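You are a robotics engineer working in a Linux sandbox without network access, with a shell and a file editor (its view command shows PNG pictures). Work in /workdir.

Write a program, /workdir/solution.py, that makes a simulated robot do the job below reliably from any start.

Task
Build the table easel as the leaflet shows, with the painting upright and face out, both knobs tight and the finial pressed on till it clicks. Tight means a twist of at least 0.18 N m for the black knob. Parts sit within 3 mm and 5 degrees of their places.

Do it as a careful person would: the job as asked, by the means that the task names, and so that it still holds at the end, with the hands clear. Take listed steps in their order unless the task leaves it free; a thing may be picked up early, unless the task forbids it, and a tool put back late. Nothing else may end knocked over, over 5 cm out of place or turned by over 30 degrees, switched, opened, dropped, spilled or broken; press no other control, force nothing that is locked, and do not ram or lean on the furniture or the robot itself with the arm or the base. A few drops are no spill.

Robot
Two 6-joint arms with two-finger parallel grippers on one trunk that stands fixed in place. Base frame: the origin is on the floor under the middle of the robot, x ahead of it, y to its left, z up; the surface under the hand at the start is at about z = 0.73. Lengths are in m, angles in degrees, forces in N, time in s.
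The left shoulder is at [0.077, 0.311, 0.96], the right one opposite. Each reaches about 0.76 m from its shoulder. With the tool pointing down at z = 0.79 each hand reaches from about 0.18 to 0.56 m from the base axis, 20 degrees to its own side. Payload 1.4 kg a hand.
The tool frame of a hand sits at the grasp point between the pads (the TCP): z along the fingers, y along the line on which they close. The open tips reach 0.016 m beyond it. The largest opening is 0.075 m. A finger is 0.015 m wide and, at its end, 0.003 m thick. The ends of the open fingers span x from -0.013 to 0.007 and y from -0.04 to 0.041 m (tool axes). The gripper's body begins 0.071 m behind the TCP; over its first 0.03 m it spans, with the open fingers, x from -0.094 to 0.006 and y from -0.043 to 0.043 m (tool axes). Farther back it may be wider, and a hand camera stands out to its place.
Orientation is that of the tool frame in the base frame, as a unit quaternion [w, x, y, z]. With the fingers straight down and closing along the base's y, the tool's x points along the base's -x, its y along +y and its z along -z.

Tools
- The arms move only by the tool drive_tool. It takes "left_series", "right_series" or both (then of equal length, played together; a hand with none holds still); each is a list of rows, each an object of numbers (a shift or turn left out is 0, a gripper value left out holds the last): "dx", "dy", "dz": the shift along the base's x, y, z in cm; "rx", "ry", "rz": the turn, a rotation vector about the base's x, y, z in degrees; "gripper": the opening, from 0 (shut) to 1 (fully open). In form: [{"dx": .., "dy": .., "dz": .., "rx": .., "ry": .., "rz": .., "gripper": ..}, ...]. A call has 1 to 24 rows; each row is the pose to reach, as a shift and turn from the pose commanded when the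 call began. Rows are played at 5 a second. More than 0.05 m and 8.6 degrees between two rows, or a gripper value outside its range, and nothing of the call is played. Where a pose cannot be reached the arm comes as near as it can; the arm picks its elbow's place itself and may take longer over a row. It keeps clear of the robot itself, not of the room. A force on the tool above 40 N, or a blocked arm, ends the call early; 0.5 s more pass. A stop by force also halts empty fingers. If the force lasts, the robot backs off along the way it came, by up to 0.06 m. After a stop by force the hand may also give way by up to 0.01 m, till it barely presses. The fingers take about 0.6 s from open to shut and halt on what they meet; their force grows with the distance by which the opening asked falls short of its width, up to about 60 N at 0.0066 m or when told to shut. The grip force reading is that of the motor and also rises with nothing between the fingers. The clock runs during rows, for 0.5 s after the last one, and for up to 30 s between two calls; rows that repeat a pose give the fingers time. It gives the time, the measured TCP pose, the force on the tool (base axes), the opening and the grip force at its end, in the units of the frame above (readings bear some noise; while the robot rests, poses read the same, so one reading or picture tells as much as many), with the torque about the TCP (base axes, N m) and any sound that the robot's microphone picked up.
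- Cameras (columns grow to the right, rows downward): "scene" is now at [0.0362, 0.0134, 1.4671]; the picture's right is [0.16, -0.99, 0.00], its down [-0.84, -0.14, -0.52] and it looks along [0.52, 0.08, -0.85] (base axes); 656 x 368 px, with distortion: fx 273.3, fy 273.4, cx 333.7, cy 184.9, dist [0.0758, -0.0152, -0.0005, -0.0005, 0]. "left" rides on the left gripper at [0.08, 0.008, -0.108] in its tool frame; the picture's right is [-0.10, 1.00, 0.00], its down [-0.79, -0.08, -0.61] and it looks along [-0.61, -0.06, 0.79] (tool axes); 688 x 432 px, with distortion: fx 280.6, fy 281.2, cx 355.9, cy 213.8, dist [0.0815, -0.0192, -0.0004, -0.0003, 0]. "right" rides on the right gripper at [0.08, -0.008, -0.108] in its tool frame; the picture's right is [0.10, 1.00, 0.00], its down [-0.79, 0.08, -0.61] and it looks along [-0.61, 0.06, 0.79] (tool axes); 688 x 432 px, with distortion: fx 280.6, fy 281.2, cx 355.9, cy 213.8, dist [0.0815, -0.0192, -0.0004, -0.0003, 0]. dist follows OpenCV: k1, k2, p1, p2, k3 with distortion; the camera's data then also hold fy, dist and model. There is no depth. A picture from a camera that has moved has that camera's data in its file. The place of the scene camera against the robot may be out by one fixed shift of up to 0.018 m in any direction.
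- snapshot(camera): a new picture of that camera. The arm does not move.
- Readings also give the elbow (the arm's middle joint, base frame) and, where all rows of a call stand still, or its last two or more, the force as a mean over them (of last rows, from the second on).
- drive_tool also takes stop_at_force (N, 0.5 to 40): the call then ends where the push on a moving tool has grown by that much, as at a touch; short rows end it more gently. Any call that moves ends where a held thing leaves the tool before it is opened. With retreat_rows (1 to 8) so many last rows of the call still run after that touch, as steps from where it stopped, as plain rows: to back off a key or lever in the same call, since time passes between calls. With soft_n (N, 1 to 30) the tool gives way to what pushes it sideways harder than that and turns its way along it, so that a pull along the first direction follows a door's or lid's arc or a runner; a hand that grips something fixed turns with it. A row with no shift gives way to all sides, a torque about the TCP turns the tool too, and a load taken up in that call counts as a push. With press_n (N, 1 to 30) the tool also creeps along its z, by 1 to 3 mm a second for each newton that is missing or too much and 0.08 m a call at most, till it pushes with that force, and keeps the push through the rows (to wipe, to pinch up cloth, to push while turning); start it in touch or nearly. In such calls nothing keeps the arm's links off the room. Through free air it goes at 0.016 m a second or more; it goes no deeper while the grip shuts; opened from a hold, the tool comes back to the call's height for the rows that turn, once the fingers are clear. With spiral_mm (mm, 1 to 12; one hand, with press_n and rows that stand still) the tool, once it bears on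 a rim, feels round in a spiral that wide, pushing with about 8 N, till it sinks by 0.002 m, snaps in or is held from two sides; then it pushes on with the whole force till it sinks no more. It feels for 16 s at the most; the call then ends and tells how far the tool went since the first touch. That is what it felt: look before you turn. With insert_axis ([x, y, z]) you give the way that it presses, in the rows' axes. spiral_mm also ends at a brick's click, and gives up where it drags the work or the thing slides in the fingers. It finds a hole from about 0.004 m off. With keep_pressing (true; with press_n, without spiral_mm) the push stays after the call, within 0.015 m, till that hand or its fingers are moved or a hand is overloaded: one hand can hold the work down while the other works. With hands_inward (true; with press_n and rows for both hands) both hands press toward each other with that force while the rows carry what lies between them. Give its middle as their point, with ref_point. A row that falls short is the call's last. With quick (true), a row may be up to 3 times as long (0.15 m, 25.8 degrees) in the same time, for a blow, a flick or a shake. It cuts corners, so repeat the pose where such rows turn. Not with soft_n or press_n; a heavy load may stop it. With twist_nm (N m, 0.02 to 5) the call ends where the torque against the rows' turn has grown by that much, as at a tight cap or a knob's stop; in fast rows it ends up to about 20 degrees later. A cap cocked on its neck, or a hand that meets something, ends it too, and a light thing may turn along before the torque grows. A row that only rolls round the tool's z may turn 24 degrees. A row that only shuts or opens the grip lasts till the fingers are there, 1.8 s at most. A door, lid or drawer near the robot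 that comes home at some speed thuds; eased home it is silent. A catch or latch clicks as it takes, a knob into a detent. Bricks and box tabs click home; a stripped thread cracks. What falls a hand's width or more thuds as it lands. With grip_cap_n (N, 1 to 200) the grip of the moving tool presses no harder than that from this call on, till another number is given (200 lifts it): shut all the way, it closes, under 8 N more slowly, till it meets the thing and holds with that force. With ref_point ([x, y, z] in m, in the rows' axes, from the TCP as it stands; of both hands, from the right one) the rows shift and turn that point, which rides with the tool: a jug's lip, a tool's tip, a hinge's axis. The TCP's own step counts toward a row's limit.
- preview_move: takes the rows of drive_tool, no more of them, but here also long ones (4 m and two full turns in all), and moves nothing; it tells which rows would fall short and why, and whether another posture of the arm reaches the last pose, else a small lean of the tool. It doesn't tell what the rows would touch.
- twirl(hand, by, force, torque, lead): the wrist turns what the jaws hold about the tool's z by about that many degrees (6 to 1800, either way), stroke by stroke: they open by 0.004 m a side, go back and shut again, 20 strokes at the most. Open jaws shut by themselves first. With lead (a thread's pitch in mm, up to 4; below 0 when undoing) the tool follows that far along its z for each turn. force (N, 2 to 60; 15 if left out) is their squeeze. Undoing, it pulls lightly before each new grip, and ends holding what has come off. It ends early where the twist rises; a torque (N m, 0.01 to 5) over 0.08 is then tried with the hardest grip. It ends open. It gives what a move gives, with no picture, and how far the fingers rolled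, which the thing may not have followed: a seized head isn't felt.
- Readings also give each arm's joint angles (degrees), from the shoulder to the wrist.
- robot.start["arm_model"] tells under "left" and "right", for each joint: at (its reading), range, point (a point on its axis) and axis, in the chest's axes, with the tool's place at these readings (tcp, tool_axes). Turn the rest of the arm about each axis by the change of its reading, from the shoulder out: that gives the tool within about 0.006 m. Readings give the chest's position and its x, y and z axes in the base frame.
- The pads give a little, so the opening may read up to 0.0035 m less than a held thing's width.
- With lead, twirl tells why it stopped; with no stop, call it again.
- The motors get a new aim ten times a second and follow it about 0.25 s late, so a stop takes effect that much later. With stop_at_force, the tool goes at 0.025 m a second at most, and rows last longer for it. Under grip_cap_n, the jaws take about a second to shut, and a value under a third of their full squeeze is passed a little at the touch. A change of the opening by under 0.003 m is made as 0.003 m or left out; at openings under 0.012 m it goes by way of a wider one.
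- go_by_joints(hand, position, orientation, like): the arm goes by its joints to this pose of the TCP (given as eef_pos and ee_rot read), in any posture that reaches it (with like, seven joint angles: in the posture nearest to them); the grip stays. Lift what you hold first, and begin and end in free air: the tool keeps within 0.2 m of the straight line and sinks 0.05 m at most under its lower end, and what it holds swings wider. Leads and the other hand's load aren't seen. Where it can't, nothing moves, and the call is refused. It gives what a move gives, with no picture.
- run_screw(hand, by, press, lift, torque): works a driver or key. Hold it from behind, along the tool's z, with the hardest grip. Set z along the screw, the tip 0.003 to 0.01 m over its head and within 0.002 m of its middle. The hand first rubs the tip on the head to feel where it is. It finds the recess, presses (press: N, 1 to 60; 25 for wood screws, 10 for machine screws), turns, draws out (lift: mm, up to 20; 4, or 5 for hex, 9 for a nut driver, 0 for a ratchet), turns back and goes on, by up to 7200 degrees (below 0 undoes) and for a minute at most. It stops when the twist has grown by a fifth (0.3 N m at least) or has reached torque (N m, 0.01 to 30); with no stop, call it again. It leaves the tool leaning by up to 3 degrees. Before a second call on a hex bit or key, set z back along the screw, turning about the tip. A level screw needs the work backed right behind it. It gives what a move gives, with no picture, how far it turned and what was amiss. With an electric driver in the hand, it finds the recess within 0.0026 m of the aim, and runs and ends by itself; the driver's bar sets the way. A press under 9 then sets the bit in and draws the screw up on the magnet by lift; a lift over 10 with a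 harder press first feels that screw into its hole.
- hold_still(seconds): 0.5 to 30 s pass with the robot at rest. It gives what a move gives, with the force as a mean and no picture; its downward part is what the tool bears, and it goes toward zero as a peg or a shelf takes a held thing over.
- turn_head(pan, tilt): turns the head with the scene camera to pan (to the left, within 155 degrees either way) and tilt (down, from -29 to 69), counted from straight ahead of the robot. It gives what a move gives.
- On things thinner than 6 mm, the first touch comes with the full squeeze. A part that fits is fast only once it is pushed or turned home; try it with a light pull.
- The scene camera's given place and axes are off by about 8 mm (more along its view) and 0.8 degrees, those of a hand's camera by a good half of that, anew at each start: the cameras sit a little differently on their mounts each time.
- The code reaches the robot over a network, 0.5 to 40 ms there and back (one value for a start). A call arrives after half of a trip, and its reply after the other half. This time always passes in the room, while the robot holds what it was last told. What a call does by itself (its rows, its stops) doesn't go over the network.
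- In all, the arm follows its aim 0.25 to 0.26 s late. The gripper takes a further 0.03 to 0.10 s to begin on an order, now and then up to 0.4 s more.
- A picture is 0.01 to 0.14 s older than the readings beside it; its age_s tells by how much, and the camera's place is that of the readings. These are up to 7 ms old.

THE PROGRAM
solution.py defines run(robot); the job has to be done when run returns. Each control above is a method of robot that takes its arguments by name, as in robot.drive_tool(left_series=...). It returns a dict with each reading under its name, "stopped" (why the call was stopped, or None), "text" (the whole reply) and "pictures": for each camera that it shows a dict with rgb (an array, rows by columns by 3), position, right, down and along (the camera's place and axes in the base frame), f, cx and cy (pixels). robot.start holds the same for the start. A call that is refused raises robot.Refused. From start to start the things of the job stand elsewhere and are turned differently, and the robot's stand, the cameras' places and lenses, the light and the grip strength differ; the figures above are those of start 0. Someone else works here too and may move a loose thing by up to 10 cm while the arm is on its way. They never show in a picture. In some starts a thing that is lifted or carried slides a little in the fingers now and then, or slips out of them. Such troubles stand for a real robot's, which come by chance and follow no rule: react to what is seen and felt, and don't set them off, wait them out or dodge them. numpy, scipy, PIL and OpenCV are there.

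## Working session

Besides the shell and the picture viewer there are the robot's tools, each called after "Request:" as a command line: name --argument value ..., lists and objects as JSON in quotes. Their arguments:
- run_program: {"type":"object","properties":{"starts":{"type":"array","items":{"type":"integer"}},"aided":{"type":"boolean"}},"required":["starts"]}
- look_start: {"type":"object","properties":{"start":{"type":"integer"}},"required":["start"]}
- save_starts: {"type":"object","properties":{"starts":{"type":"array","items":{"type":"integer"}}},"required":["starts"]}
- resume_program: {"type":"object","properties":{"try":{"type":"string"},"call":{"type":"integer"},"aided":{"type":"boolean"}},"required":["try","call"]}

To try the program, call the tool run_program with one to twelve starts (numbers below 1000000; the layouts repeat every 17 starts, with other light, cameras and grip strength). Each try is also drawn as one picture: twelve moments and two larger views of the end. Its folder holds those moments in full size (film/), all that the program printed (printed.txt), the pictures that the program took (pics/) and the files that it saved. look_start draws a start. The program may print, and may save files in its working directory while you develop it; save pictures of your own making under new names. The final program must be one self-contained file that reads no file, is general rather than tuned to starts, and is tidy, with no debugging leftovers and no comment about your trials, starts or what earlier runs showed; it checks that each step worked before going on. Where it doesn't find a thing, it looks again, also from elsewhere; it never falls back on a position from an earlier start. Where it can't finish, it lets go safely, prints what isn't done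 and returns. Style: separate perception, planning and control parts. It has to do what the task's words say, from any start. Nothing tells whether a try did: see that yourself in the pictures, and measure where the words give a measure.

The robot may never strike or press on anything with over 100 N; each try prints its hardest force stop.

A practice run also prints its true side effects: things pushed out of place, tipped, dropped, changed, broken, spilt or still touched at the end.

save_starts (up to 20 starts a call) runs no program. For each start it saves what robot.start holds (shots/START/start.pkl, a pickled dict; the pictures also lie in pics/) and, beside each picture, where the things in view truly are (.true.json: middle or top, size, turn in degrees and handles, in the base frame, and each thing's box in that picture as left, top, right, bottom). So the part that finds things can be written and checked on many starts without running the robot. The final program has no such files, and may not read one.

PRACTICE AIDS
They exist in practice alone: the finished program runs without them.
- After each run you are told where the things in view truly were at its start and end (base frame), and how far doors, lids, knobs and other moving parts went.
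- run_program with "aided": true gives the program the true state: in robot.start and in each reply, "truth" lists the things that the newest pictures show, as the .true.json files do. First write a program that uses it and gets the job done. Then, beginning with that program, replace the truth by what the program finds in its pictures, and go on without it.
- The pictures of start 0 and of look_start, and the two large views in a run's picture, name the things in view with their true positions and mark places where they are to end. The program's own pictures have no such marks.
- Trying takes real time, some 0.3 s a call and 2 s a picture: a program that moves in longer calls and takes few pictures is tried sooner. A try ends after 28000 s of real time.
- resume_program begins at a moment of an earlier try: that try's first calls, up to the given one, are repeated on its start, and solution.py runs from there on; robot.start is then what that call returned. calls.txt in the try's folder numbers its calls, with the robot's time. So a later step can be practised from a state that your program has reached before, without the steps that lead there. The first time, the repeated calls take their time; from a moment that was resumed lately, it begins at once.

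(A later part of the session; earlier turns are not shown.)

```bash
cd /workdir/dev/src && cat a_geometry.py b_shapes.py c1_parts.py
```

```text
import functools
import itertools
import math
from dataclasses import dataclass, field

import cv2
import numpy as np
from scipy.linalg import block_diag
from scipy.spatial import ConvexHull, cKDTree
from scipy.spatial.transform import Rotation

# ======================================================================
# Geometry: poses are 4 x 4 matrices, lengths in m, angles in radians
# ======================================================================

MM = 0.001
DEG = math.pi / 180
X, Y, Z = np.eye(3)


def unit(v):
    v = np.asarray(v, float)
    return v / np.maximum(np.linalg.norm(v, axis=-1, keepdims=True), 1e-12)


def pose(R=None, p=(0, 0, 0)):
    T = np.eye(4)
    if R is not None:
        T[:3, :3] = R
    T[:3, 3] = p
    return T


def shift(x=0.0, y=0.0, z=0.0):
    return pose(None, (x, y, z))


def turn(rotvec):
    return pose(cv2.Rodrigues(np.asarray(rotvec, float))[0])


def turn_x(a):
    c, s = math.cos(a), math.sin(a)
    return np.array([[1, 0, 0, 0], [0, c, -s, 0], [0, s, c, 0], [0, 0, 0, 1]])


def turn_y(a):
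    c, s = math.cos(a), math.sin(a)
    return np.array([[c, 0, s, 0], [0, 1, 0, 0], [-s, 0, c, 0], [0, 0, 0, 1]])


def turn_z(a):
    c, s = math.cos(a), math.sin(a)
    return np.array([[c, -s, 0, 0], [s, c, 0, 0], [0, 0, 1, 0], [0, 0, 0, 1]])


def inverse(T):
    return np.linalg.inv(T)


def apply(T, points):
    return np.asarray(points, float) @ T[:3, :3].T + T[:3, 3]


def transform_each(T, points):
    return np.einsum("nij,nj->ni", T[:, :3, :3], points) + T[:, :3, 3]


def rotvec(T):
    return Rotation.from_matrix(T[:3, :3]).as_rotvec()


def nudge(delta):
    """The pose of a small step: three shifts, then a rotation vector."""
    T = turn(delta[3:6])
    T[:3, 3] = delta[:3]
    return T


def step_between(A, B):
    """The step, in A's own axes, that leads from pose A to pose B."""
    D = inverse(A) @ B
    return np.r_[D[:3, 3], rotvec(D)]


def blend(A, B, t):
    return A @ nudge(step_between(A, B) * t)


def skew(v):
    return np.array([[0, -v[2], v[1]], [v[2], 0, -v[0]], [-v[1], v[0], 0]])


def adjoint(T):
    """Maps a step in T's own axes to the same motion in the outer axes."""
    R = T[:3, :3]
    A = np.zeros((6, 6))
    A[:3, :3] = A[3:, 3:] = R
    A[:3, 3:] = skew(T[:3, 3]) @ R
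    return A


def frame(z, x_hint, p=(0, 0, 0)):
    """The pose (or poses) with this z axis whose x axis is nearest to x_hint."""
    z = unit(z)
    y = unit(np.cross(z, x_hint))
    T = np.zeros(y.shape[:-1] + (4, 4)) + np.eye(4)
    T[..., :3, 0], T[..., :3, 1], T[..., :3, 2], T[..., :3, 3] = np.cross(y, z), y, z, p
    return T


def angle_between(a, b):
    return math.acos(min(1.0, max(-1.0, float(unit(a) @ unit(b)))))


def heading(T):
    return math.atan2(T[1, 0], T[0, 0])


def wrap(a):
    return (a + math.pi) % (2 * math.pi) - math.pi


def from_quaternion(q, p):
    return pose(Rotation.from_quat([q[1], q[2], q[3], q[0]]).as_matrix(), p)


# ======================================================================
# Shapes: the edges that a camera sees, and the convex solids that hide them
# ======================================================================

COLOURS = ("beech", "birch", "walnut", "brass", "black", "canvas", "sky", "field", "table", "other")


def rectangle(width, depth, z, x=0.0, y=0.0):
    return np.array([[x + i * width / 2, y + j * depth / 2, z]
                     for i, j in ((1, -1), (1, 1), (-1, 1), (-1, -1))]) * MM


def circle(diameter, z, x=0.0, y=0.0, sides=24):
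    a = np.arange(sides) * 2 * math.pi / sides
    r = diameter / 2 * (1 + (math.pi / sides) ** 2 / 3)
    return np.c_[x + r * np.cos(a), y + r * np.sin(a), np.full(sides, z)] * MM


def hull_planes(points):
    planes = ConvexHull(points).equations
    return planes[np.unique(planes.round(5), axis=0, return_index=True)[1]]


@dataclass(eq=False)
class Solid:
    """A convex piece: its corners, the planes that bound it, and those of its holes."""
    corners: np.ndarray
    planes: np.ndarray
    holes: list


class Shape:
    """A part's model. Its pieces are given as stacks of rings, in mm."""

    def __init__(self):
        self.start, self.end = np.zeros((0, 3)), np.zeros((0, 3))
        self.face_a, self.face_b = np.zeros((0, 3)), np.zeros((0, 3))
        self.sharp, self.line = np.zeros(0, bool), np.zeros(0, int)
        self.trust = np.zeros(0)
        self.solids = []
        self.corners, self.middle, self.radius = np.zeros((0, 3)), np.zeros(3), 0.0
        self.skin, self.skin_normal, self.skin_colour = np.zeros((0, 3)), np.zeros((0, 3)), np.zeros(0, int)

    def _edges(self, start, end, face_a, face_b, sharp, trust, one_line):
        n = len(start)
        first = self.line.max() + 1 if len(self.line) else 0
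        self.start, self.end = np.r_[self.start, start], np.r_[self.end, end]
        self.face_a = np.r_[self.face_a, np.broadcast_to(face_a, (n, 3))]
        self.face_b = np.r_[self.face_b, np.broadcast_to(face_b, (n, 3))]
        self.sharp = np.r_[self.sharp, np.broadcast_to(sharp, n)]
        self.trust = np.r_[self.trust, np.broadcast_to(trust, n)]
        self.line = np.r_[self.line, first + (np.arange(n) * 4 // n if one_line else np.arange(n))]

    @staticmethod
    def _sides(lower, upper):
        return unit(np.cross(np.roll(lower + upper, -1, 0) - lower - upper, upper - lower))

    def _cover(self, points, colour, count=360):
        """Strews points of one colour evenly over a convex piece."""
        hull = ConvexHull(points)
        a, b, c = points[hull.simplices].transpose(1, 0, 2)
        area = np.cumsum(np.linalg.norm(np.cross(b - a, c - a), axis=1))
        k = np.arange(count)
        facet = np.searchsorted(area, (k + 0.5) / count * area[-1])
        u, v = np.sqrt(k * 0.7549 % 1)[:, None], (k * 0.5698 % 1)[:, None]
        self.skin = np.r_[self.skin, (1 - u) * a[facet] + u * (1 - v) * b[facet] + u * v * c[facet]]
        self.skin_normal = np.r_[self.skin_normal, hull.equations[facet, :3]]
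        self.skin_colour = np.r_[self.skin_colour, np.full(count, COLOURS.index(colour))]

    def paint(self, colour, low, high):
        """Gives the skin within a box (mm) another colour, or none."""
        inside = np.all((self.skin >= np.multiply(low, MM)) & (self.skin <= np.multiply(high, MM)), axis=1)
        self.skin_colour[inside] = COLOURS.index(colour) if colour else -1
        return self

    def body(self, rings, colour=None, at=np.eye(4), ends=(1, 1), trust=1.0):
        """A convex piece; `ends` tells how far to trust its two end rims."""
        rings = [apply(at, r) for r in rings]
        is_round = len(rings[0]) > 4
        sides = [self._sides(a, b) for a, b in zip(rings, rings[1:])]
        for a, b, n in zip(rings, rings[1:], sides):
            self._edges(a, b, np.roll(n, 1, 0), n, not is_round, trust, is_round)
        faces = [-at[:3, 2]] + sides + [at[:3, 2]]
        rims = [ends[0]] + [1] * (len(rings) - 2) + [ends[1]]
        for ring, a, b, rim in zip(rings, faces, faces[1:], rims):
            if np.any(rim):
                crease = np.sum(a * b * np.ones_like(ring), axis=1) < math.cos(50 * DEG)
                self._edges(ring, np.roll(ring, -1, 0), a, b, crease, np.multiply(rim, trust), is_round)
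        points = np.concatenate([r[::2] if is_round else r for r in rings])
        self.solids.append(Solid(points, hull_planes(points), []))
        self.corners = np.r_[self.corners, points]
        self.middle = (self.corners.min(0) + self.corners.max(0)) / 2
        self.radius = np.linalg.norm(self.corners - self.middle, axis=1).max()
        if colour:
            self._cover(points, colour)
        return self

    def hole(self, lower, upper, at=np.eye(4), open_ends=(True, True)):
        """A hole through the last piece."""
        lower, upper = apply(at, lower), apply(at, upper)
        wall = -self._sides(lower, upper)
        for ring, out, is_open in zip((lower, upper), (-at[:3, 2], at[:3, 2]), open_ends):
            if is_open:
                self._edges(ring, np.roll(ring, -1, 0), wall, out, True, 1.0, len(ring) > 4)
        every = 2 if len(lower) > 4 else 1
        planes = hull_planes(np.r_[lower[::every], upper[::every]])
        self.solids[-1].holes.append(planes)
        self.skin_colour[np.all(self.skin @ planes[:, :3].T + planes[:, 3] < MM, axis=1)] = -1
        return self

    def mark(self, ring, trust=1.0):
        """A flat outline on an upward face."""
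        self._edges(ring, np.roll(ring, -1, 0), Z, Z, True, trust, False)
        return self

    def block(self, width, depth, z0, z1, x=0.0, y=0.0, **options):
        return self.body([rectangle(width, depth, z, x, y) for z in (z0, z1)], **options)

    def lathe(self, profile, **options):
        return self.body([circle(d, z) for z, d in profile], **options)

    def slot(self, width, depth, z0, z1, x=0.0, **options):
        return self.hole(rectangle(width, depth, z0, x), rectangle(width, depth, z1, x), **options)

    def bore(self, diameter, z0, z1, x=0.0, **options):
        return self.hole(circle(diameter, z0, x), circle(diameter, z1, x), **options)

    def balls(self):
        """Balls (x, y, z, radius) that roughly fill the shape."""
        balls = []
        for solid in self.solids:
            low, high = solid.corners.min(0), solid.corners.max(0)
            radius = (high - low).min() / 2
            counts = np.ceil((high - low - 2 * radius) / max(1.5 * radius, 12 * MM) - 1e-6).astype(int) + 1
            axes = [np.linspace(a + radius, b - radius, n) for a, b, n in zip(low, high, counts)]
            balls += [(*centre, radius) for centre in itertools.product(*axes)]
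        return np.array(balls)

    def hides(self, eye, points):
        """Which of the points (own axes) lie behind this shape, seen from the eye."""
        rays = points - eye
        reach = np.linalg.norm(rays, axis=1)
        hidden = np.zeros(len(points), bool)

        def span(planes, rays, enter, leave):
            slope = rays @ planes[:, :3].T
            slope[np.abs(slope) < 1e-12] = 1e-12
            t = -(planes[:, :3] @ eye + planes[:, 3]) / slope
            return (np.maximum(enter, np.where(slope < 0, t, -np.inf).max(1)),
                    np.minimum(leave, np.where(slope > 0, t, np.inf).min(1)))

        for solid in self.solids:
            enter, leave = span(solid.planes, rays, 0.0, 1.0)
            inside = leave - enter
            hit = np.flatnonzero(inside > 0)
            for hole in solid.holes if len(hit) else ():
                a, b = span(hole, rays[hit], enter[hit], leave[hit])
                inside[hit] -= np.maximum(b - a, 0)
            hidden |= inside * reach > 0.6 * MM
        return hidden


# ======================================================================
# The easel's parts: their shapes, how they rest, and where to grip them
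# ======================================================================

TABLE_Z = 0.73
PITCH = 66
# The frame of the easel in that of its base: on top of the beam, z along the bars, -y to the front.
EASEL = shift(0, 7.4 * MM, 47.3 * MM) @ turn_x(-10 * DEG)


def at_mm(x=0.0, y=0.0, z=0.0):
    return shift(x * MM, y * MM, z * MM)


@dataclass(eq=False)
class Kind:
    """What is known of one kind of part.

    It may be put down in the first `steady` ones of its `rests`. Each grip is (middle in mm, closing axis, width in mm, cost).
    """
    name: str
    shape: Shape
    rests: list = field(default_factory=lambda: [np.eye(4)])
    twins: list = field(default_factory=lambda: [np.eye(4)])
    is_round: bool = False
    grips: list = field(default_factory=list)
    mass: float = 0.0
    steady: int = 1
    squeeze: float = 0.02

    def __post_init__(self):
        self.balls = self.shape.balls()
        self.rests = [self.set_down(rest) for rest in self.rests]

    @property
    def lies_flat(self):
        return self.name in ("base", "tray", "board")

    @property
    def passable(self):
        """Whether two hands can hold it at once."""
        return self.shape.radius > 18 * MM and self.mass < 0.3

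    def set_down(self, T):
        """That attitude, with the middle over the origin and the lowest point at z = 0."""
        middle = apply(T, self.shape.middle)
        return shift(-middle[0], -middle[1], -apply(T, self.shape.corners)[:, 2].min()) @ T

    def alike(self, step=15 * DEG):
        """The motions that leave the part looking as it did."""
        spins = [turn_z(a) for a in np.arange(0, 2 * math.pi - 1e-6, step)] if self.is_round else [np.eye(4)]
        return np.array([twin @ spin for twin in self.twins for spin in spins])


def make_base():
    shape = Shape().block(200, 170, 0, 13.6, colour="walnut", ends=(0.3, 0.5), trust=0.6)
    shape.mark(rectangle(100.4, 14.3, 13.9, 0, -66)).paint(None, (-53, -76, 10), (53, -56, 15))
    shape.paint("brass", (-48, -72, 10), (48, -60, 15))
    shape.block(188, 42, -42, 0, colour="beech", at=EASEL, ends=(0, 1))
    for x, width in ((-PITCH, 22.4), (0, 26.3), (PITCH, 22.4)):
        shape.slot(width, 16.3, -32, 0, x, at=EASEL, open_ends=(False, True))
    grips = [(apply(EASEL, (x * MM, 0, -13 * MM)) / MM, EASEL[:3, 1], 42, abs(x) / 25) for x in range(-40, 41, 20)]
    return Kind("base", shape, grips=grips, mass=0.45)


def make_bar(name, width, length, tip_diameter, total):
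    shape = Shape().body([rectangle(width - 3, 12.8, 0), rectangle(width, 15.8, 3), rectangle(width, 15.8, length - 6.7),
                          rectangle(width - 6.1, 10, length)], "beech")
    if name == "upright":
        shape.bore(10.3, -7.9, 7.9, at=at_mm(z=54) @ turn_x(90 * DEG))
    shape.lathe([(length, tip_diameter), (total - 1.2, tip_diameter), (total, tip_diameter - 2.4)], ends=(0, 1))
    grips = [((0, 0, z), axis, across, abs(z - 105) / 50)
             for z in range(75, 181, 15) for axis, across in ((X, width), (Y, 16))]
    return Kind(name, shape,
                rests=[turn_x(90 * DEG), turn_y(90 * DEG)], twins=[np.eye(4), turn_z(math.pi)], grips=grips, mass=0.06, steady=2)


def make_peg():
    shape = Shape().lathe([(-24, 6.6), (-22.5, 9.6), (22.5, 9.6), (24, 6.6)], colour="walnut")
    grips = [((0, 0, z), X, 9.7, cost) for z, cost in ((-21, 0.4), (-18, 0), (-14, 0), (0, 0))]
    return Kind("peg", shape, rests=[turn_x(90 * DEG)],
                twins=[np.eye(4), turn_x(math.pi)], is_round=True, grips=grips)


def make_ledge():
    shape = Shape().block(188, 50, 0, 13.8, y=-8, colour="beech", ends=(1, [1, 1, 1, 0]))
    for x, width in ((-PITCH, 23.2), (0, 27.2), (PITCH, 23.2)):
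        shape.slot(width, 17.2, 0, 13.8, x)
    shape.block(188, 6, 13.8, 20.5, y=-30, ends=(0, 1), trust=0.6)
    grips = [((x, -8, 8), Y, 50, abs(x) / 40) for x in range(-60, 61, 20)]
    grips += [((x, -28, 10.3), Z, 20.6, 0.3 + abs(x) / 40) for x in range(-60, 61, 30)]
    grips += [((x, 6, 7), Z, 14, 0.8) for x in (-33, 33)]
    return Kind("ledge", shape,
                rests=[np.eye(4), turn_x(90 * DEG), turn_x(-90 * DEG), turn_x(171 * DEG)], grips=grips, mass=0.08, steady=3)


def make_painting():
    shape = Shape().block(170, 15.7, 0, 110, colour="canvas", ends=(0.3, 1))
    shape.paint(None, (-86, -9, -1), (86, -7.5, 111))
    shape.paint("sky", (-86, -9, 80), (30, -7.5, 108)).paint("field", (-86, -9, 2), (86, -7.5, 32))
    grips = [((x, 0, 99), Y, 16, abs(x) / 50) for x in range(-70, 71, 14)]
    grips += [((x, 0, z), Y, 16, 2.0) for x in (-74, 74) for z in (30, 55, 80)]
    grips += [((x, 0, 11), Y, 16, 2.0) for x in (-40, 0, 40)]
    return Kind("painting", shape,
                rests=[np.eye(4), turn_x(-90 * DEG), turn_x(90 * DEG)], grips=grips, mass=0.06, squeeze=4 * MM)


def make_holder():
    shape = Shape().block(47.8, 49.8, 0, 13.8, y=-8, colour="walnut", ends=([1, 1, 1, 0], 1)).slot(27.2, 17.2, 0, 13.8)
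    shape.block(47.5, 5.8, -5.8, 0, y=-30, ends=(1, 0), trust=0.6)
    grips = [((0, y, 7), X, 48, abs(y + 8) / 30) for y in (-22, -8, 6)]
    grips += [((x, -8, 7), Y, 50, abs(x) / 30) for x in (-12, 0, 12)]
    return Kind("holder", shape,
                rests=[turn_y(math.pi), turn_x(-8 * DEG), turn_x(90 * DEG), turn_y(90 * DEG), turn_y(-90 * DEG)],
                grips=grips, mass=0.02, steady=5)


def make_rail():
    shape = Shape().block(172, 31.9, -6.9, 6.9, colour="beech").slot(27.2, 17.2, -6.9, 6.9)
    shape.bore(7.3, -6.9, 6.9, PITCH).bore(7.3, -6.9, 6.9, -PITCH)
    grips = [((x, 0, 0), Y, 32, x / 40) for x in (0, 20, 40, 60)] + [((x, 0, 0), Z, 14, 1.0) for x in (33,)]
    return Kind("rail", shape, rests=[np.eye(4), turn_x(90 * DEG)],
                twins=[np.eye(4), turn_z(math.pi), turn_x(math.pi), turn_y(math.pi)], grips=grips, mass=0.05)


def make_collar():
    shape = Shape().lathe([(-4.5, 19.9), (4.5, 19.9)], colour="brass").bore(6.7, -4.5, 4.5)
    return Kind("collar", shape, rests=[np.eye(4), turn_x(90 * DEG)],
                twins=[np.eye(4), turn_x(math.pi)], is_round=True,
                grips=[((0, 0, z), X, 20, z / 5) for z in (0, 1.5, 3)] + [((0, 0, 0), Z, 9, 1.0)], mass=0.02)


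def make_knob():
    shape = Shape().lathe([(0, 27.7), (14, 27.7), (15.5, 24.7)], colour="black")
    return Kind("knob", shape, rests=[np.eye(4), turn_x(math.pi), turn_x(90 * DEG)],
                is_round=True, grips=[((0, 0, 8), X, 28, 0), ((0, 0, 8), Z, 16, 1.0)], mass=0.01, steady=2)


def make_finial():
    shape = Shape().lathe([(0, 18), (11.6, 18), (13.9, 13.9)], colour="walnut", ends=(1, 0))
    shape.lathe([(13.9, 13.9), (22, 23.4), (27.2, 23.4), (30.6, 19.7), (36.8, 4.3)], colour="walnut", ends=(0, 1))
    return Kind("finial", shape, rests=[np.eye(4), turn_x(82 * DEG)],
                is_round=True, grips=[((0, 0, 24.5), X, 23.6, 0), ((0, 0, 6), X, 18, 0.2)], mass=0.01)


def make_tray():
    shape = Shape().block(300, 290, 0, 5.9, colour="birch", ends=(0.3, 1))
    for y in (-35, 35):
        shape.block(300, 9.8, 5.9, 14, y=y, ends=(0, 1), trust=0.4)
    return Kind("tray", shape, twins=[np.eye(4), turn_z(math.pi)])


def make_board():
    """The fittings board, with the pegs' cradles at -y and the painting's blocks at +x."""
    shape = Shape().block(280, 290, 0, 5.8, colour="birch", ends=(0.3, 1))
    for x, side in itertools.product((-100, -50), (-7, 7)):
        shape.block(3, 20, 5.8, 19, x + side, -100, trust=0)
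    for y, side in itertools.product((-45, 45), (-12, 12)):
        shape.block(6, 20, 5.8, 34, 100 + side, y, trust=0)
    return Kind("board", shape)


KINDS = {kind.name: kind for kind in (
    make_base(), make_bar("upright", 22, 219, 5.8, 250), make_bar("mast", 26, 241, 8, 252), make_peg(), make_ledge(),
    make_painting(), make_holder(), make_rail(), make_collar(), make_knob(), make_finial(), make_tray(), make_board())}
HOW_MANY = {name: 2 if name in ("upright", "peg", "collar", "knob") else 1 for name in KINDS}
```

```bash
cd /workdir/dev/src && cat c2_robot.py c3_steps.py d_edges.py e_colours.py
```

```text
# ======================================================================
# The robot's body: kinematics (for one posture or an array of them) and shapes
# ======================================================================

SIDE = {"left": 1.0, "right": -1.0}
HANDS = tuple(SIDE)
OTHER = {"left": "right", "right": "left"}
JOINT_LOW = np.array([-148, -88, 2, -88, 2, -118]) * DEG
JOINT_HIGH = np.array([173, 118, 175, 88, 178, 118]) * DEG
TOOL_OFFSET = np.array([0.044, 0, 0.1663])
FULL_OPENING = 0.075
CAMERA_MOUNT = {
    hand: frame((-0.6093, -0.06 * s, 0.7907), (-0.0972 * s, 0.9952, 0), (0.0797, 0.0082 * s, -0.107))
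    for hand, s in SIDE.items()}


def joint_axes(hand):
    s = SIDE[hand]
    return np.array([-s * Z, Y, Y, Y, -s * X, -s * Z])


def link_frames(hand, q):
    """The poses of the six links and of the tool: ... x 7 x 4 x 4."""
    q = np.asarray(q, float) - (0, 0, 0, 0, math.pi / 2, 0)
    origins = ((0.06, 0.3 * SIDE[hand], 0.96), (0.02, 0, 0), (0, 0, 0.264), (-0.06, 0, 0.245), (0, 0, 0.074), (0, 0, 0))
    frames, T = [], np.eye(4)
    for j, (origin, axis) in enumerate(zip(origins, joint_axes(hand))):
        K = np.zeros((4, 4))
        K[:3, :3] = skew(axis)
        angle = q[..., j, None, None]
        T = T @ (pose(None, origin) + np.sin(angle) * K + (1 - np.cos(angle)) * (K @ K))
        frames.append(T)
    return np.stack(frames + [T @ pose(None, TOOL_OFFSET)], -3)


def tool_at(hand, q):
    return link_frames(hand, q)[..., 6, :, :]


def joints_for(hand, T):
    """The joint angles that put the tool at T; NaN where it is out of reach."""
    s, R = SIDE[hand], T[..., :3, :3]
    wrist = T[..., :3, 3] - R @ TOOL_OFFSET - (0.06, 0.3 * s, 0.96)
    swing = np.arctan2(wrist[..., 1], wrist[..., 0])
    cos, sin = np.cos(swing)[..., None], np.sin(swing)[..., None]
    ahead, aside = cos * R[..., 0, :] + sin * R[..., 1, :], cos * R[..., 1, :] - sin * R[..., 0, :]
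    pitch = (np.arctan2(ahead[..., 2], R[..., 2, 2]) + math.pi / 3) % (2 * math.pi) - math.pi / 3
    r = np.hypot(wrist[..., 0], wrist[..., 1]) - 0.02 - 0.074 * np.sin(pitch)
    z = wrist[..., 2] - 0.074 * np.cos(pitch)
    upper, lower = 0.264, math.hypot(0.06, 0.245)
    c = (r * r + z * z - upper ** 2 - lower ** 2) / (2 * upper * lower)
    bend = np.arccos(np.where(np.abs(c) <= 1, c, np.nan))
    shoulder = np.arctan2(r, z) - np.arctan2(lower * np.sin(bend), upper + lower * c)
    elbow = bend + math.atan2(0.06, 0.245)
    return np.stack([-s * swing, shoulder, elbow, pitch - shoulder - elbow,
                     math.pi / 2 + s * np.arcsin(np.clip(aside[..., 2], -1, 1)),
                     -s * np.arctan2(aside[..., 0], aside[..., 1])], -1)


def joint_room(q):
    """How far the nearest joint is from its limit, a stretched elbow or a folded wrist."""
    low = JOINT_LOW + np.array([0, 0, 26, 0, 8, 0]) * DEG
    high = JOINT_HIGH - np.array([0, 0, 12, 0, 8, 0]) * DEG
    return np.nan_to_num(np.minimum(q - low, high - q).min(-1), nan=-1.0)


def world_axes(hand, frames):
    return np.einsum("...jab,jb->...ja", frames[..., :6, :3, :3], joint_axes(hand))


def jacobian(hand, q):
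    """The tool's step, in its own axes, for a turn of each joint: 6 x 6."""
    frames = link_frames(hand, q)
    axes, R = world_axes(hand, frames), frames[6, :3, :3]
    return np.c_[np.cross(axes, frames[6, :3, 3] - frames[:6, :3, 3]) @ R, axes @ R].T


def gravity_torques(hand, q, load=0.0):
    """The torque that the weight of the arm and its load puts on each joint."""
    frames = link_frames(hand, q)
    axes, torques = world_axes(hand, frames), 0.0
    for link, middle, mass in ((1, (0, 0, 0.132), 1.5), (2, (-0.044, 0, 0.161), 1.46), (3, (0, 0, 0.074), 0.4),
                               (6, (-0.035, 0, -0.1), 0.65), (6, (0, 0, 0.01), load)):
        lever = (frames[..., link, :3, :] @ np.r_[middle, 1])[..., None, :] - frames[..., :6, :3, 3]
        torques = torques - 9.81 * mass * np.cross(axes, lever)[..., 2] * (np.arange(6) <= link)
    return torques


# A finger's cross-sections: z, the span in x, and the span in y from the pad outward (mm).
FINGER = np.array([(-60.5, -80, 7.2, 2.95, 26.6), (-32.5, -49, 6.0, 2.16, 16.45),
                   (-10.5, -29.2, 5.9, 0.72, 7.36), (16.2, -6, 5.9, 0.0, 2.75)])


def make_finger(side):
    rings = [rectangle(x1 - x0, y1 - y0, z, (x0 + x1) / 2, side * (y0 + y1) / 2) for z, x0, x1, y0, y1 in FINGER]
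    shape = Shape()
    for k in range(3):
        shape.body(rings[k:k + 2], ends=(0, int(k == 2)))
    x, _, z = (shape.start + shape.end).T / 2 / MM
    outward = (side * shape.face_a[:, 1] > 0.5) | (side * shape.face_b[:, 1] > 0.5)
    shape.trust[(z < -33) | ((x < -5) & (z < 10) & outward)] = 0
    return shape.block(104, 27, -75, -54, -44, side * 15, trust=0)


FINGER_SHAPES = {side: make_finger(side) for side in (1, -1)}
HAND_SHAPE = Shape().block(106, 90, -92, -63, -44).block(58, 58, -165, -92, -44).block(24, 30, -110, -92, -84)
CAMERA_SHAPE = Shape().block(104, 12, -126, -113, 32).block(34, 32, -132, -102, 86)
LINK_SHAPES = [(4, Shape().block(130, 66, -33, 33, -30)), (3, Shape().block(84, 70, -40, 50, -8)),
               (2, Shape().block(66, 66, 0, 245, -56)), (1, Shape().block(80, 90, -40, 305))]


def finger_balls():
    """Balls (x, y, z, radius) that fill the finger on the +y side, with its pad at y = 0."""
    balls, z = [], 14.8
    while z > -58:
        x0, x1, y0, y1 = (np.interp(z, FINGER[:, 0], FINGER[:, k]) for k in range(1, 5))
        r = (y1 - y0) / 2
        for x in np.linspace(x0 + 1.2 * r, x1 - 0.9 * r, math.ceil((x1 - x0) / max(2 * r, 4.5))):
            balls.append((x, y0 + r, z, r))
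        z -= max(1.5 * r, 4.0)
    balls += [(x, y, -61, 8) for x in (-89, -76, 0) for y in (9, 20)]
    return np.array(balls) * MM


FINGER_BALLS = finger_balls()
# The balls of the hand's body and of the links are a little too large, to keep these well clear.
BODY_BALLS = MM * np.add((0, 0, 0, 3),
    [(x, y, -78, 14) for x in np.linspace(-84, -5, 5) for y in (-31, -10, 10, 31)]
    + [(-84, 0, -98, 14)] + [(-44, 0, z, 29) for z in (-105, -125, -145)]
    + [(x, 0, -119, 8) for x in (-5, 10, 25, 40, 55, 68)] + [(85, y, -115, 15) for y in (-6, 6)])
LINK_BALLS = [(link, MM * np.add((0, 0, 0, 8), balls)) for link, balls in (
    (4, [(0, 0, 0, 38), (-40, 0, 0, 38), (-72, 0, 0, 38)]),
    (3, [(0, 0, 0, 46), (-35, 0, 36, 34)]),
    (2, [(-58, 0, z, 36) for z in (60, 105, 150, 195)]),
    (1, [(0, 0, z, 48) for z in (90, 150, 210)] + [(0, 0, 264, 62)]))]


def hand_balls(*openings):
    """Balls that fill the hand, with the fingers at each of the openings."""
    fingers = [(FINGER_BALLS + (0, opening / 2, 0, 0)) * (1, side, 1, 1) for opening in openings for side in (1, -1)]
    return np.concatenate(fingers + [BODY_BALLS])


def place_balls(T, balls):
    """Balls (m x 4) moved by one pose or many: ... x m x 4."""
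    centres = balls[:, :3] @ np.swapaxes(T[..., :3, :3], -1, -2) + T[..., None, :3, 3]
    return np.concatenate([centres, np.broadcast_to(balls[:, 3:], centres.shape[:-1] + (1,))], -1)


def arm_balls(frames, in_hand):
    return np.concatenate([place_balls(frames[..., 6, :, :], in_hand)]
                          + [place_balls(frames[..., link, :, :], balls) for link, balls in LINK_BALLS], -2)


def hand_shapes(tool, opening):
    """The (shape, pose) pairs of a hand: its two fingers, its body and its camera."""
    fingers = [(FINGER_SHAPES[side], tool @ shift(y=side * opening / 2)) for side in (1, -1)]
    return fingers + [(HAND_SHAPE, tool), (CAMERA_SHAPE, tool)]


def arm_shapes(frames, opening):
    return hand_shapes(frames[6], opening) + [(shape, frames[link]) for link, shape in LINK_SHAPES]


TRUNK = Shape().block(400, 900, 700, 885, -40).block(110, 110, 885, 1400).block(200, 200, 1380, 1560)
# ======================================================================
# The leaflet: which part goes where, in the easel's axes
# ======================================================================

@dataclass(eq=False)
class Step:
    """A part comes from direction `out`; its `tips` meet the `hosts`, and `travel` later it is let go at `release`."""
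    name: str
    kind: Kind
    place: np.ndarray
    hosts: tuple = ()
    travel: float = 0.0
    tips: np.ndarray = None
    out: np.ndarray = None
    release: np.ndarray = None

    def lifted(self, height):
        return shift(*self.out * height) @ (self.place if self.release is None else self.release)


def leaflet():
    steps = [Step("base", KINDS["base"], inverse(EASEL))]

    def add(name, place, hosts, travel, tips=((0, 0, 0),), out=Z):
        steps.append(Step(name, KINDS[name.split()[-1]], place, tuple(hosts), travel * MM, np.multiply(tips, MM), out))
        return steps[-1]

    sides = {"left": -PITCH, "right": PITCH}
    mast = add("mast", at_mm(z=-32), steps[:1], 32)
    uprights = [add(f"{side} upright", at_mm(x, 0, -32), steps[:1], 32) for side, x in sides.items()]
    for (side, x), upright in zip(sides.items(), uprights):
        add(f"{side} peg", at_mm(x, 0, 22) @ turn_x(-90 * DEG), [upright], 32, [(0, 0, 24)], -Y)
    ledge = add("ledge", at_mm(z=27), uprights, 193, [(x, 0, 0) for x in sides.values()])
    painting = add("painting", at_mm(0, -16, 41), [ledge], 7, [(-85, -8, 0), (85, -8, 0)])
    painting.release = at_mm(0, -25, 41) @ turn_x(10 * DEG) @ at_mm(0, 8, 0)
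    add("holder", at_mm(z=151), [mast], 69)
    add("rail", at_mm(z=194), uprights, 31, [(x, 0, -7) for x in sides.values()])
    for (side, x), upright in zip(sides.items(), uprights):
        add(f"{side} collar", at_mm(x, 0, 205.5), [upright], 17, [(0, 0, -4.5)])
    for (side, x), upright in zip(sides.items(), uprights):
        add(f"{side} knob", at_mm(x, 0, 210), [upright], 8)
    add("finial", at_mm(z=209), [mast], 11)
    return steps


STEPS = leaflet()
# ======================================================================
# Perception, part 1: pictures, and where a model's edges lie in them
# ======================================================================

class Lens:
    """How a camera maps points, given in its own axes, to pixels."""

    def __init__(self, data):
        self.height, self.width = np.shape(data["rgb"])[:2]
        self.focal = np.array([data["f"], data.get("fy", data["f"])], float)
        self.centre = np.array([data["cx"], data["cy"]], float)
        self.dist = np.array(data.get("dist", np.zeros(5)), float)

    def project(self, points):
        depth = np.maximum(points[..., 2], 1e-3)
        x, y = points[..., 0] / depth, points[..., 1] / depth
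        k1, k2, p1, p2 = self.dist[:4]
        r2 = np.minimum(x * x + y * y, 3.0)
        gain = 1 + r2 * (k1 + k2 * r2)
        u = x * gain + 2 * p1 * x * y + p2 * (r2 + 2 * x * x)
        v = y * gain + 2 * p2 * x * y + p1 * (r2 + 2 * y * y)
        return np.stack([u, v], -1) * self.focal + self.centre

    def pixel_slopes(self, points):
        """How the pixels of the points change as the points move: n x 2 x 3."""
        here = self.project(points)
        return np.stack([(self.project(points + 1e-6 * e) - here) / 1e-6 for e in np.eye(3)], -1)

    def rays(self, pixels):
        lens = np.array([[self.focal[0], 0, self.centre[0]], [0, self.focal[1], self.centre[1]], [0, 0, 1]])
        flat = cv2.undistortPoints(np.asarray(pixels, float).reshape(-1, 1, 2), lens, self.dist)[:, 0]
        return unit(np.c_[flat, np.ones(len(flat))])

    def inside(self, pixels, margin=4):
        return ((pixels[..., 0] > margin) & (pixels[..., 0] < self.width - 1 - margin)
                & (pixels[..., 1] > margin) & (pixels[..., 1] < self.height - 1 - margin))


class Picture(Lens):
    def __init__(self, data):
        super().__init__(data)
        self.rgb = np.asarray(data["rgb"])
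        axes = Rotation.from_matrix(np.c_[data["right"], data["down"], data["along"]])
        self.stated_pose = pose(axes.as_matrix(), data["position"])
        self.white = np.ones(3)
        self.blocked = np.zeros((self.height, self.width), bool)
        self._evidence = {}

    @staticmethod
    def read(image, pixels):
        """The image's values at an n x m x 2 array of pixel positions."""
        pixels = pixels.astype(np.float32)
        return cv2.remap(image, pixels[..., 0], pixels[..., 1], cv2.INTER_LINEAR,
                         borderMode=cv2.BORDER_REPLICATE)

    def slopes(self):
        """Relative changes of brightness and hue per pixel, along columns and rows."""
        light = cv2.GaussianBlur((self.rgb.astype(np.float32) / 255) ** EDGE_GAMMA, (0, 0), 0.6)
        colour = cv2.transform(light, np.array([[0.33, 0.5, 0.17], [0.9, -0.9, 0], [0.3, 0.3, -0.6]]))
        level = cv2.GaussianBlur(colour[..., 0], (0, 0), 4.0)[..., None] + 0.2 ** EDGE_GAMMA
        return [cv2.Scharr(colour, cv2.CV_32F, *d) / (32 * EDGE_GAMMA * level) for d in ((1, 0), (0, 1))]

    def edge_maps(self):
        """For each of some directions, how clearly (0 to 1) an edge with that normal crosses each pixel."""
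        dx, dy = self.slopes
        xx, xy, yy = (cv2.GaussianBlur(np.einsum("ijk,ijk->ij", a, b), (0, 0), 0.7) for a, b in ((dx, dx), (dx, dy), (dy, dy)))
        maps = []
        for k in range(DIRECTIONS):
            c, s = math.cos(k * math.pi / DIRECTIONS), math.sin(k * math.pi / DIRECTIONS)
            across = np.maximum(c * c * xx + 2 * c * s * xy + s * s * yy, 0)
            strength = np.maximum(np.sqrt(across) - 1.3 * np.sqrt(np.maximum(xx + yy - across, 0)), 0)
            maps.append(strength / (strength + 0.04))
        return maps

    def evidence(self, slack):
        """The edge maps, spread by `slack` pixels, and under them the colour maps: one array."""
        if slack not in self._evidence:
            size = 2 * slack + 1
            edges = [cv2.blur(cv2.dilate(m, np.ones((size, size))), (size, size)) if slack else m for m in self.edge_maps]
            maps = np.array(edges + [cv2.blur(m, (size, size)) for m in self.colour_maps])
            maps[:, [0, -1]] = maps[:, :, [0, -1]] = UNSEEN_EVIDENCE
            maps[:, self.blocked] = UNSEEN_EVIDENCE
            self._evidence[slack] = maps
        return self._evidence[slack]

    def score(self, pixels, layer, weight, slack):
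        """The weighted evidence at each of k guesses for the pixels of n samples (k x n x 2)."""
        column = np.clip(pixels[..., 0] + 0.5, 0, self.width - 1).astype(np.int32)
        row = np.clip(pixels[..., 1] + 0.5, 0, self.height - 1).astype(np.int32)
        return self.evidence(slack).ravel().take((layer * self.height + row) * self.width + column) @ weight

    def colour_agreement(self, skin):
        column, row = np.clip(skin.pixel.round().astype(int), 0, (self.width - 1, self.height - 1)).T
        return self.colour_maps[skin.colour, row, column]

    def silhouette(self, placed):
        """The pixels that some (shape, pose) pairs cover."""
        mask = np.zeros((self.height, self.width), np.uint8)
        for shape, T in placed:
            for solid in shape.solids:
                corners = apply(T, solid.corners)
                ahead = corners[corners[:, 2] > 0.02]
                between = (ahead[:, None] + np.linspace(0, 1, 7)[:, None, None, None] * (corners - ahead[:, None])).reshape(-1, 3)
                pixels = self.project(between[between[:, 2] > 0.02])
                if len(pixels):
                    cv2.fillConvexPoly(mask, cv2.convexHull(pixels.round().astype(np.int32)), 1)
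        return mask

    def block(self, placed):
        self.blocked = cv2.dilate(self.silhouette(placed), np.ones((5, 5))) > 0
        self._evidence = {}

    def colour_maps(self):
        return colour_maps(self.rgb, self.white)


EDGE_GAMMA = 1.5
PROFILE_STEP = 0.5
DIRECTIONS = 8
UNSEEN_EVIDENCE = 0.2


def direction_of(normal):
    return np.round(np.arctan2(normal[..., 1], normal[..., 0]) / math.pi * DIRECTIONS).astype(int) % DIRECTIONS


class Samples:
    """Points on the edges or the skin of some shapes, as parallel arrays."""

    def __init__(self, **columns):
        self.__dict__.update(columns)

    def __len__(self):
        return len(self.owner)

    def pick(self, which):
        return Samples(**{k: v[which] for k, v in self.__dict__.items()})


def outline(picture, shape, T, spacing):
    """Points along those edges of a shape (at T in the camera's axes) that face the camera."""
    eye = inverse(T)[:3, 3]
    view = unit(eye - (shape.start + shape.end) / 2)
    facing_a, facing_b = np.sum(shape.face_a * view, 1), np.sum(shape.face_b * view, 1)
    contour = (facing_a > 0) != (facing_b > 0)
    edges = np.flatnonzero((contour | (shape.sharp & (facing_a > 0))) & (shape.trust > 0))
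    a, b = apply(T, shape.start[edges]), apply(T, shape.end[edges])
    length = np.linalg.norm(np.cross(unit(a), unit(b)), axis=1) * picture.focal[0]
    count = np.floor(length / spacing + (edges * 0.618) % 1).astype(int)
    edge = np.repeat(edges, count)
    along = (np.arange(len(edge)) - np.repeat(np.cumsum(count) - count, count) + 0.5) / np.repeat(count, count)
    run = shape.end[edge] - shape.start[edge]
    local = shape.start[edge] + run * along[:, None]
    point = apply(T, local)
    pixel = picture.project(point)
    tangent = unit(picture.project(point + unit(run) @ T[:3, :3].T * 1e-4) - pixel)
    away = np.where((facing_a[edge] < facing_b[edge])[:, None], shape.face_a[edge], shape.face_b[edge])
    samples = Samples(edge=edge, along=along, local=local, point=point, pixel=pixel,
                          normal=np.c_[tangent[:, 1], -tangent[:, 0]], contour=contour[edge],
                          far_face=away @ T[:3, :3].T, line=shape.line[edge], trust=shape.trust[edge],
                          owner=np.zeros(len(edge), int))
    return samples.pick((point[:, 2] > 0.02) & picture.inside(pixel))


def skin_spots(picture, shape, T, most=70):
    """Points of known colour on those faces of a shape that face the camera."""
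    point = apply(T, shape.skin)
    pixel = picture.project(point)
    facing = -np.sum(unit(point) * (shape.skin_normal @ T[:3, :3].T), 1)
    good = np.flatnonzero((facing > 0.25 + 0.5 * (np.arange(len(point)) * 0.382 % 1)) & (shape.skin_colour >= 0)
                          & (point[:, 2] > 0.02) & picture.inside(pixel))
    good = good[::max(1, math.ceil(len(good) / most))]
    return Samples(local=shape.skin[good], point=point[good], pixel=pixel[good], colour=shape.skin_colour[good],
                   normal=np.tile([0.6, 0.8], (len(good), 1)), owner=np.zeros(len(good), int))


def unhidden(picture, placed, wanted, sampler):
    """The samples of the wanted ones among the placed (shape, pose in camera axes) pairs that nothing hides."""
    parts = [sampler(picture, *placed[index]) for index in wanted]
    samples = Samples(**{k: np.concatenate([p.__dict__[k] for p in parts]) for k in parts[0].__dict__})
    samples.owner = np.repeat(wanted, [len(p) for p in parts])
    seen = np.ones(len(samples), bool)
    rays = unit(samples.point)
    reach = np.linalg.norm(samples.point, axis=1)
    aside = np.c_[samples.normal, np.zeros(len(samples))] * (2.5 * samples.point[:, 2:] / picture.focal[0])
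    for index, (shape, T) in enumerate(placed):
        middle = apply(T, shape.middle)
        ahead = np.clip(rays @ middle, 0, reach)
        near = seen & (np.linalg.norm(rays * ahead[:, None] - middle, axis=1) < shape.radius + 0.004)
        if not near.any():
            continue
        back = inverse(T)
        own, other = np.flatnonzero(near & (samples.owner == index)), np.flatnonzero(near & (samples.owner != index))
        nearer = (1 - 0.002 / reach[other])[:, None]
        probes = [apply(back, (samples.point[other] + side * aside[other]) * nearer) for side in (-1, 1)]
        hidden = shape.hides(back[:3, 3], np.concatenate([samples.local[own]] + probes))
        seen[np.r_[own, other, other][hidden]] = False
    return samples.pick(seen)


def visible_edges(picture, placed, wanted, up, spacing=4.0):
    samples = unhidden(picture, placed, wanted, functools.partial(outline, spacing=spacing))
    samples.trust = samples.trust * np.where(samples.contour & (samples.far_face @ up < -0.8), 0.45, 1.0)
    samples.line = samples.line + 1000 * samples.owner
    return thin_out_crowded(samples, spacing)


def visible_skin(picture, placed, wanted, edges):
    samples = unhidden(picture, placed, wanted, skin_spots)
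    if len(samples) and len(edges):
        samples = samples.pick(cKDTree(edges.pixel).query(samples.pixel)[0] > 1.6)
    return samples


def thin_out_crowded(samples, spacing):
    """Edges that run side by side blur into one: drop inner ones, trust contours less."""
    pairs = cKDTree(samples.pixel).query_pairs(math.hypot(3.0, spacing * 0.6), output_type="ndarray")
    i, j = pairs.T
    gap = np.abs(np.sum((samples.pixel[i] - samples.pixel[j]) * samples.normal[i], 1))
    parallel = np.abs(np.sum(samples.normal[i] * samples.normal[j], 1)) > 0.94
    crowded = np.zeros(len(samples), bool)
    crowded[pairs[parallel & (gap < 3.0) & (gap > 0.5) & (samples.line[i] != samples.line[j])]] = True
    samples.trust = samples.trust * np.where(crowded, 0.5, 1.0)
    return samples.pick(~crowded | samples.contour)


def nearest_edges(picture, samples, scale):
    """Per sample the picture's best edge within about `scale` pixels along the normal: its offset and quality (0 to 1)."""
    offsets = np.arange(-2 * scale - 1, 2 * scale + 1.01, PROFILE_STEP)
    if not len(samples):
        return np.zeros(0), np.zeros(0)
    normal = samples.normal[:, None]
    tangent = normal[..., ::-1] * (-1, 1)
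    middle = samples.pixel[:, None] + offsets[:, None] * normal
    dx, dy = (sum(picture.read(slope, middle + k * tangent) for k in (-1.3, 0, 1.3)) / 3 for slope in picture.slopes)
    across = np.linalg.norm(dx * normal[..., :1] + dy * normal[..., 1:], axis=2)
    lengthwise = np.linalg.norm(dx * tangent[..., :1] + dy * tangent[..., 1:], axis=2)
    strength = np.maximum(across - 0.7 * lengthwise, 0) * picture.inside(middle, 1)
    left, mid, right = strength[:, :-2], strength[:, 1:-1], strength[:, 2:]
    fine = 0.5 * (left - right) / np.minimum(left - 2 * mid + right, -1e-9)
    where = offsets[1:-1] + np.clip(fine, -0.5, 0.5) * PROFILE_STEP
    crest = np.where((mid > left) & (mid >= right), mid, 0.0)
    quality = crest ** 2 / (crest ** 2 + 0.015 ** 2)
    best = np.arange(len(samples)), (quality * np.sqrt(crest) * np.exp(-0.5 * (where / scale) ** 2)).argmax(1)
    return where[best], quality[best]
def colour_maps(rgb, white):
    return np.full((len(COLOURS),)+rgb.shape[:2], 0.6, np.float32)
```

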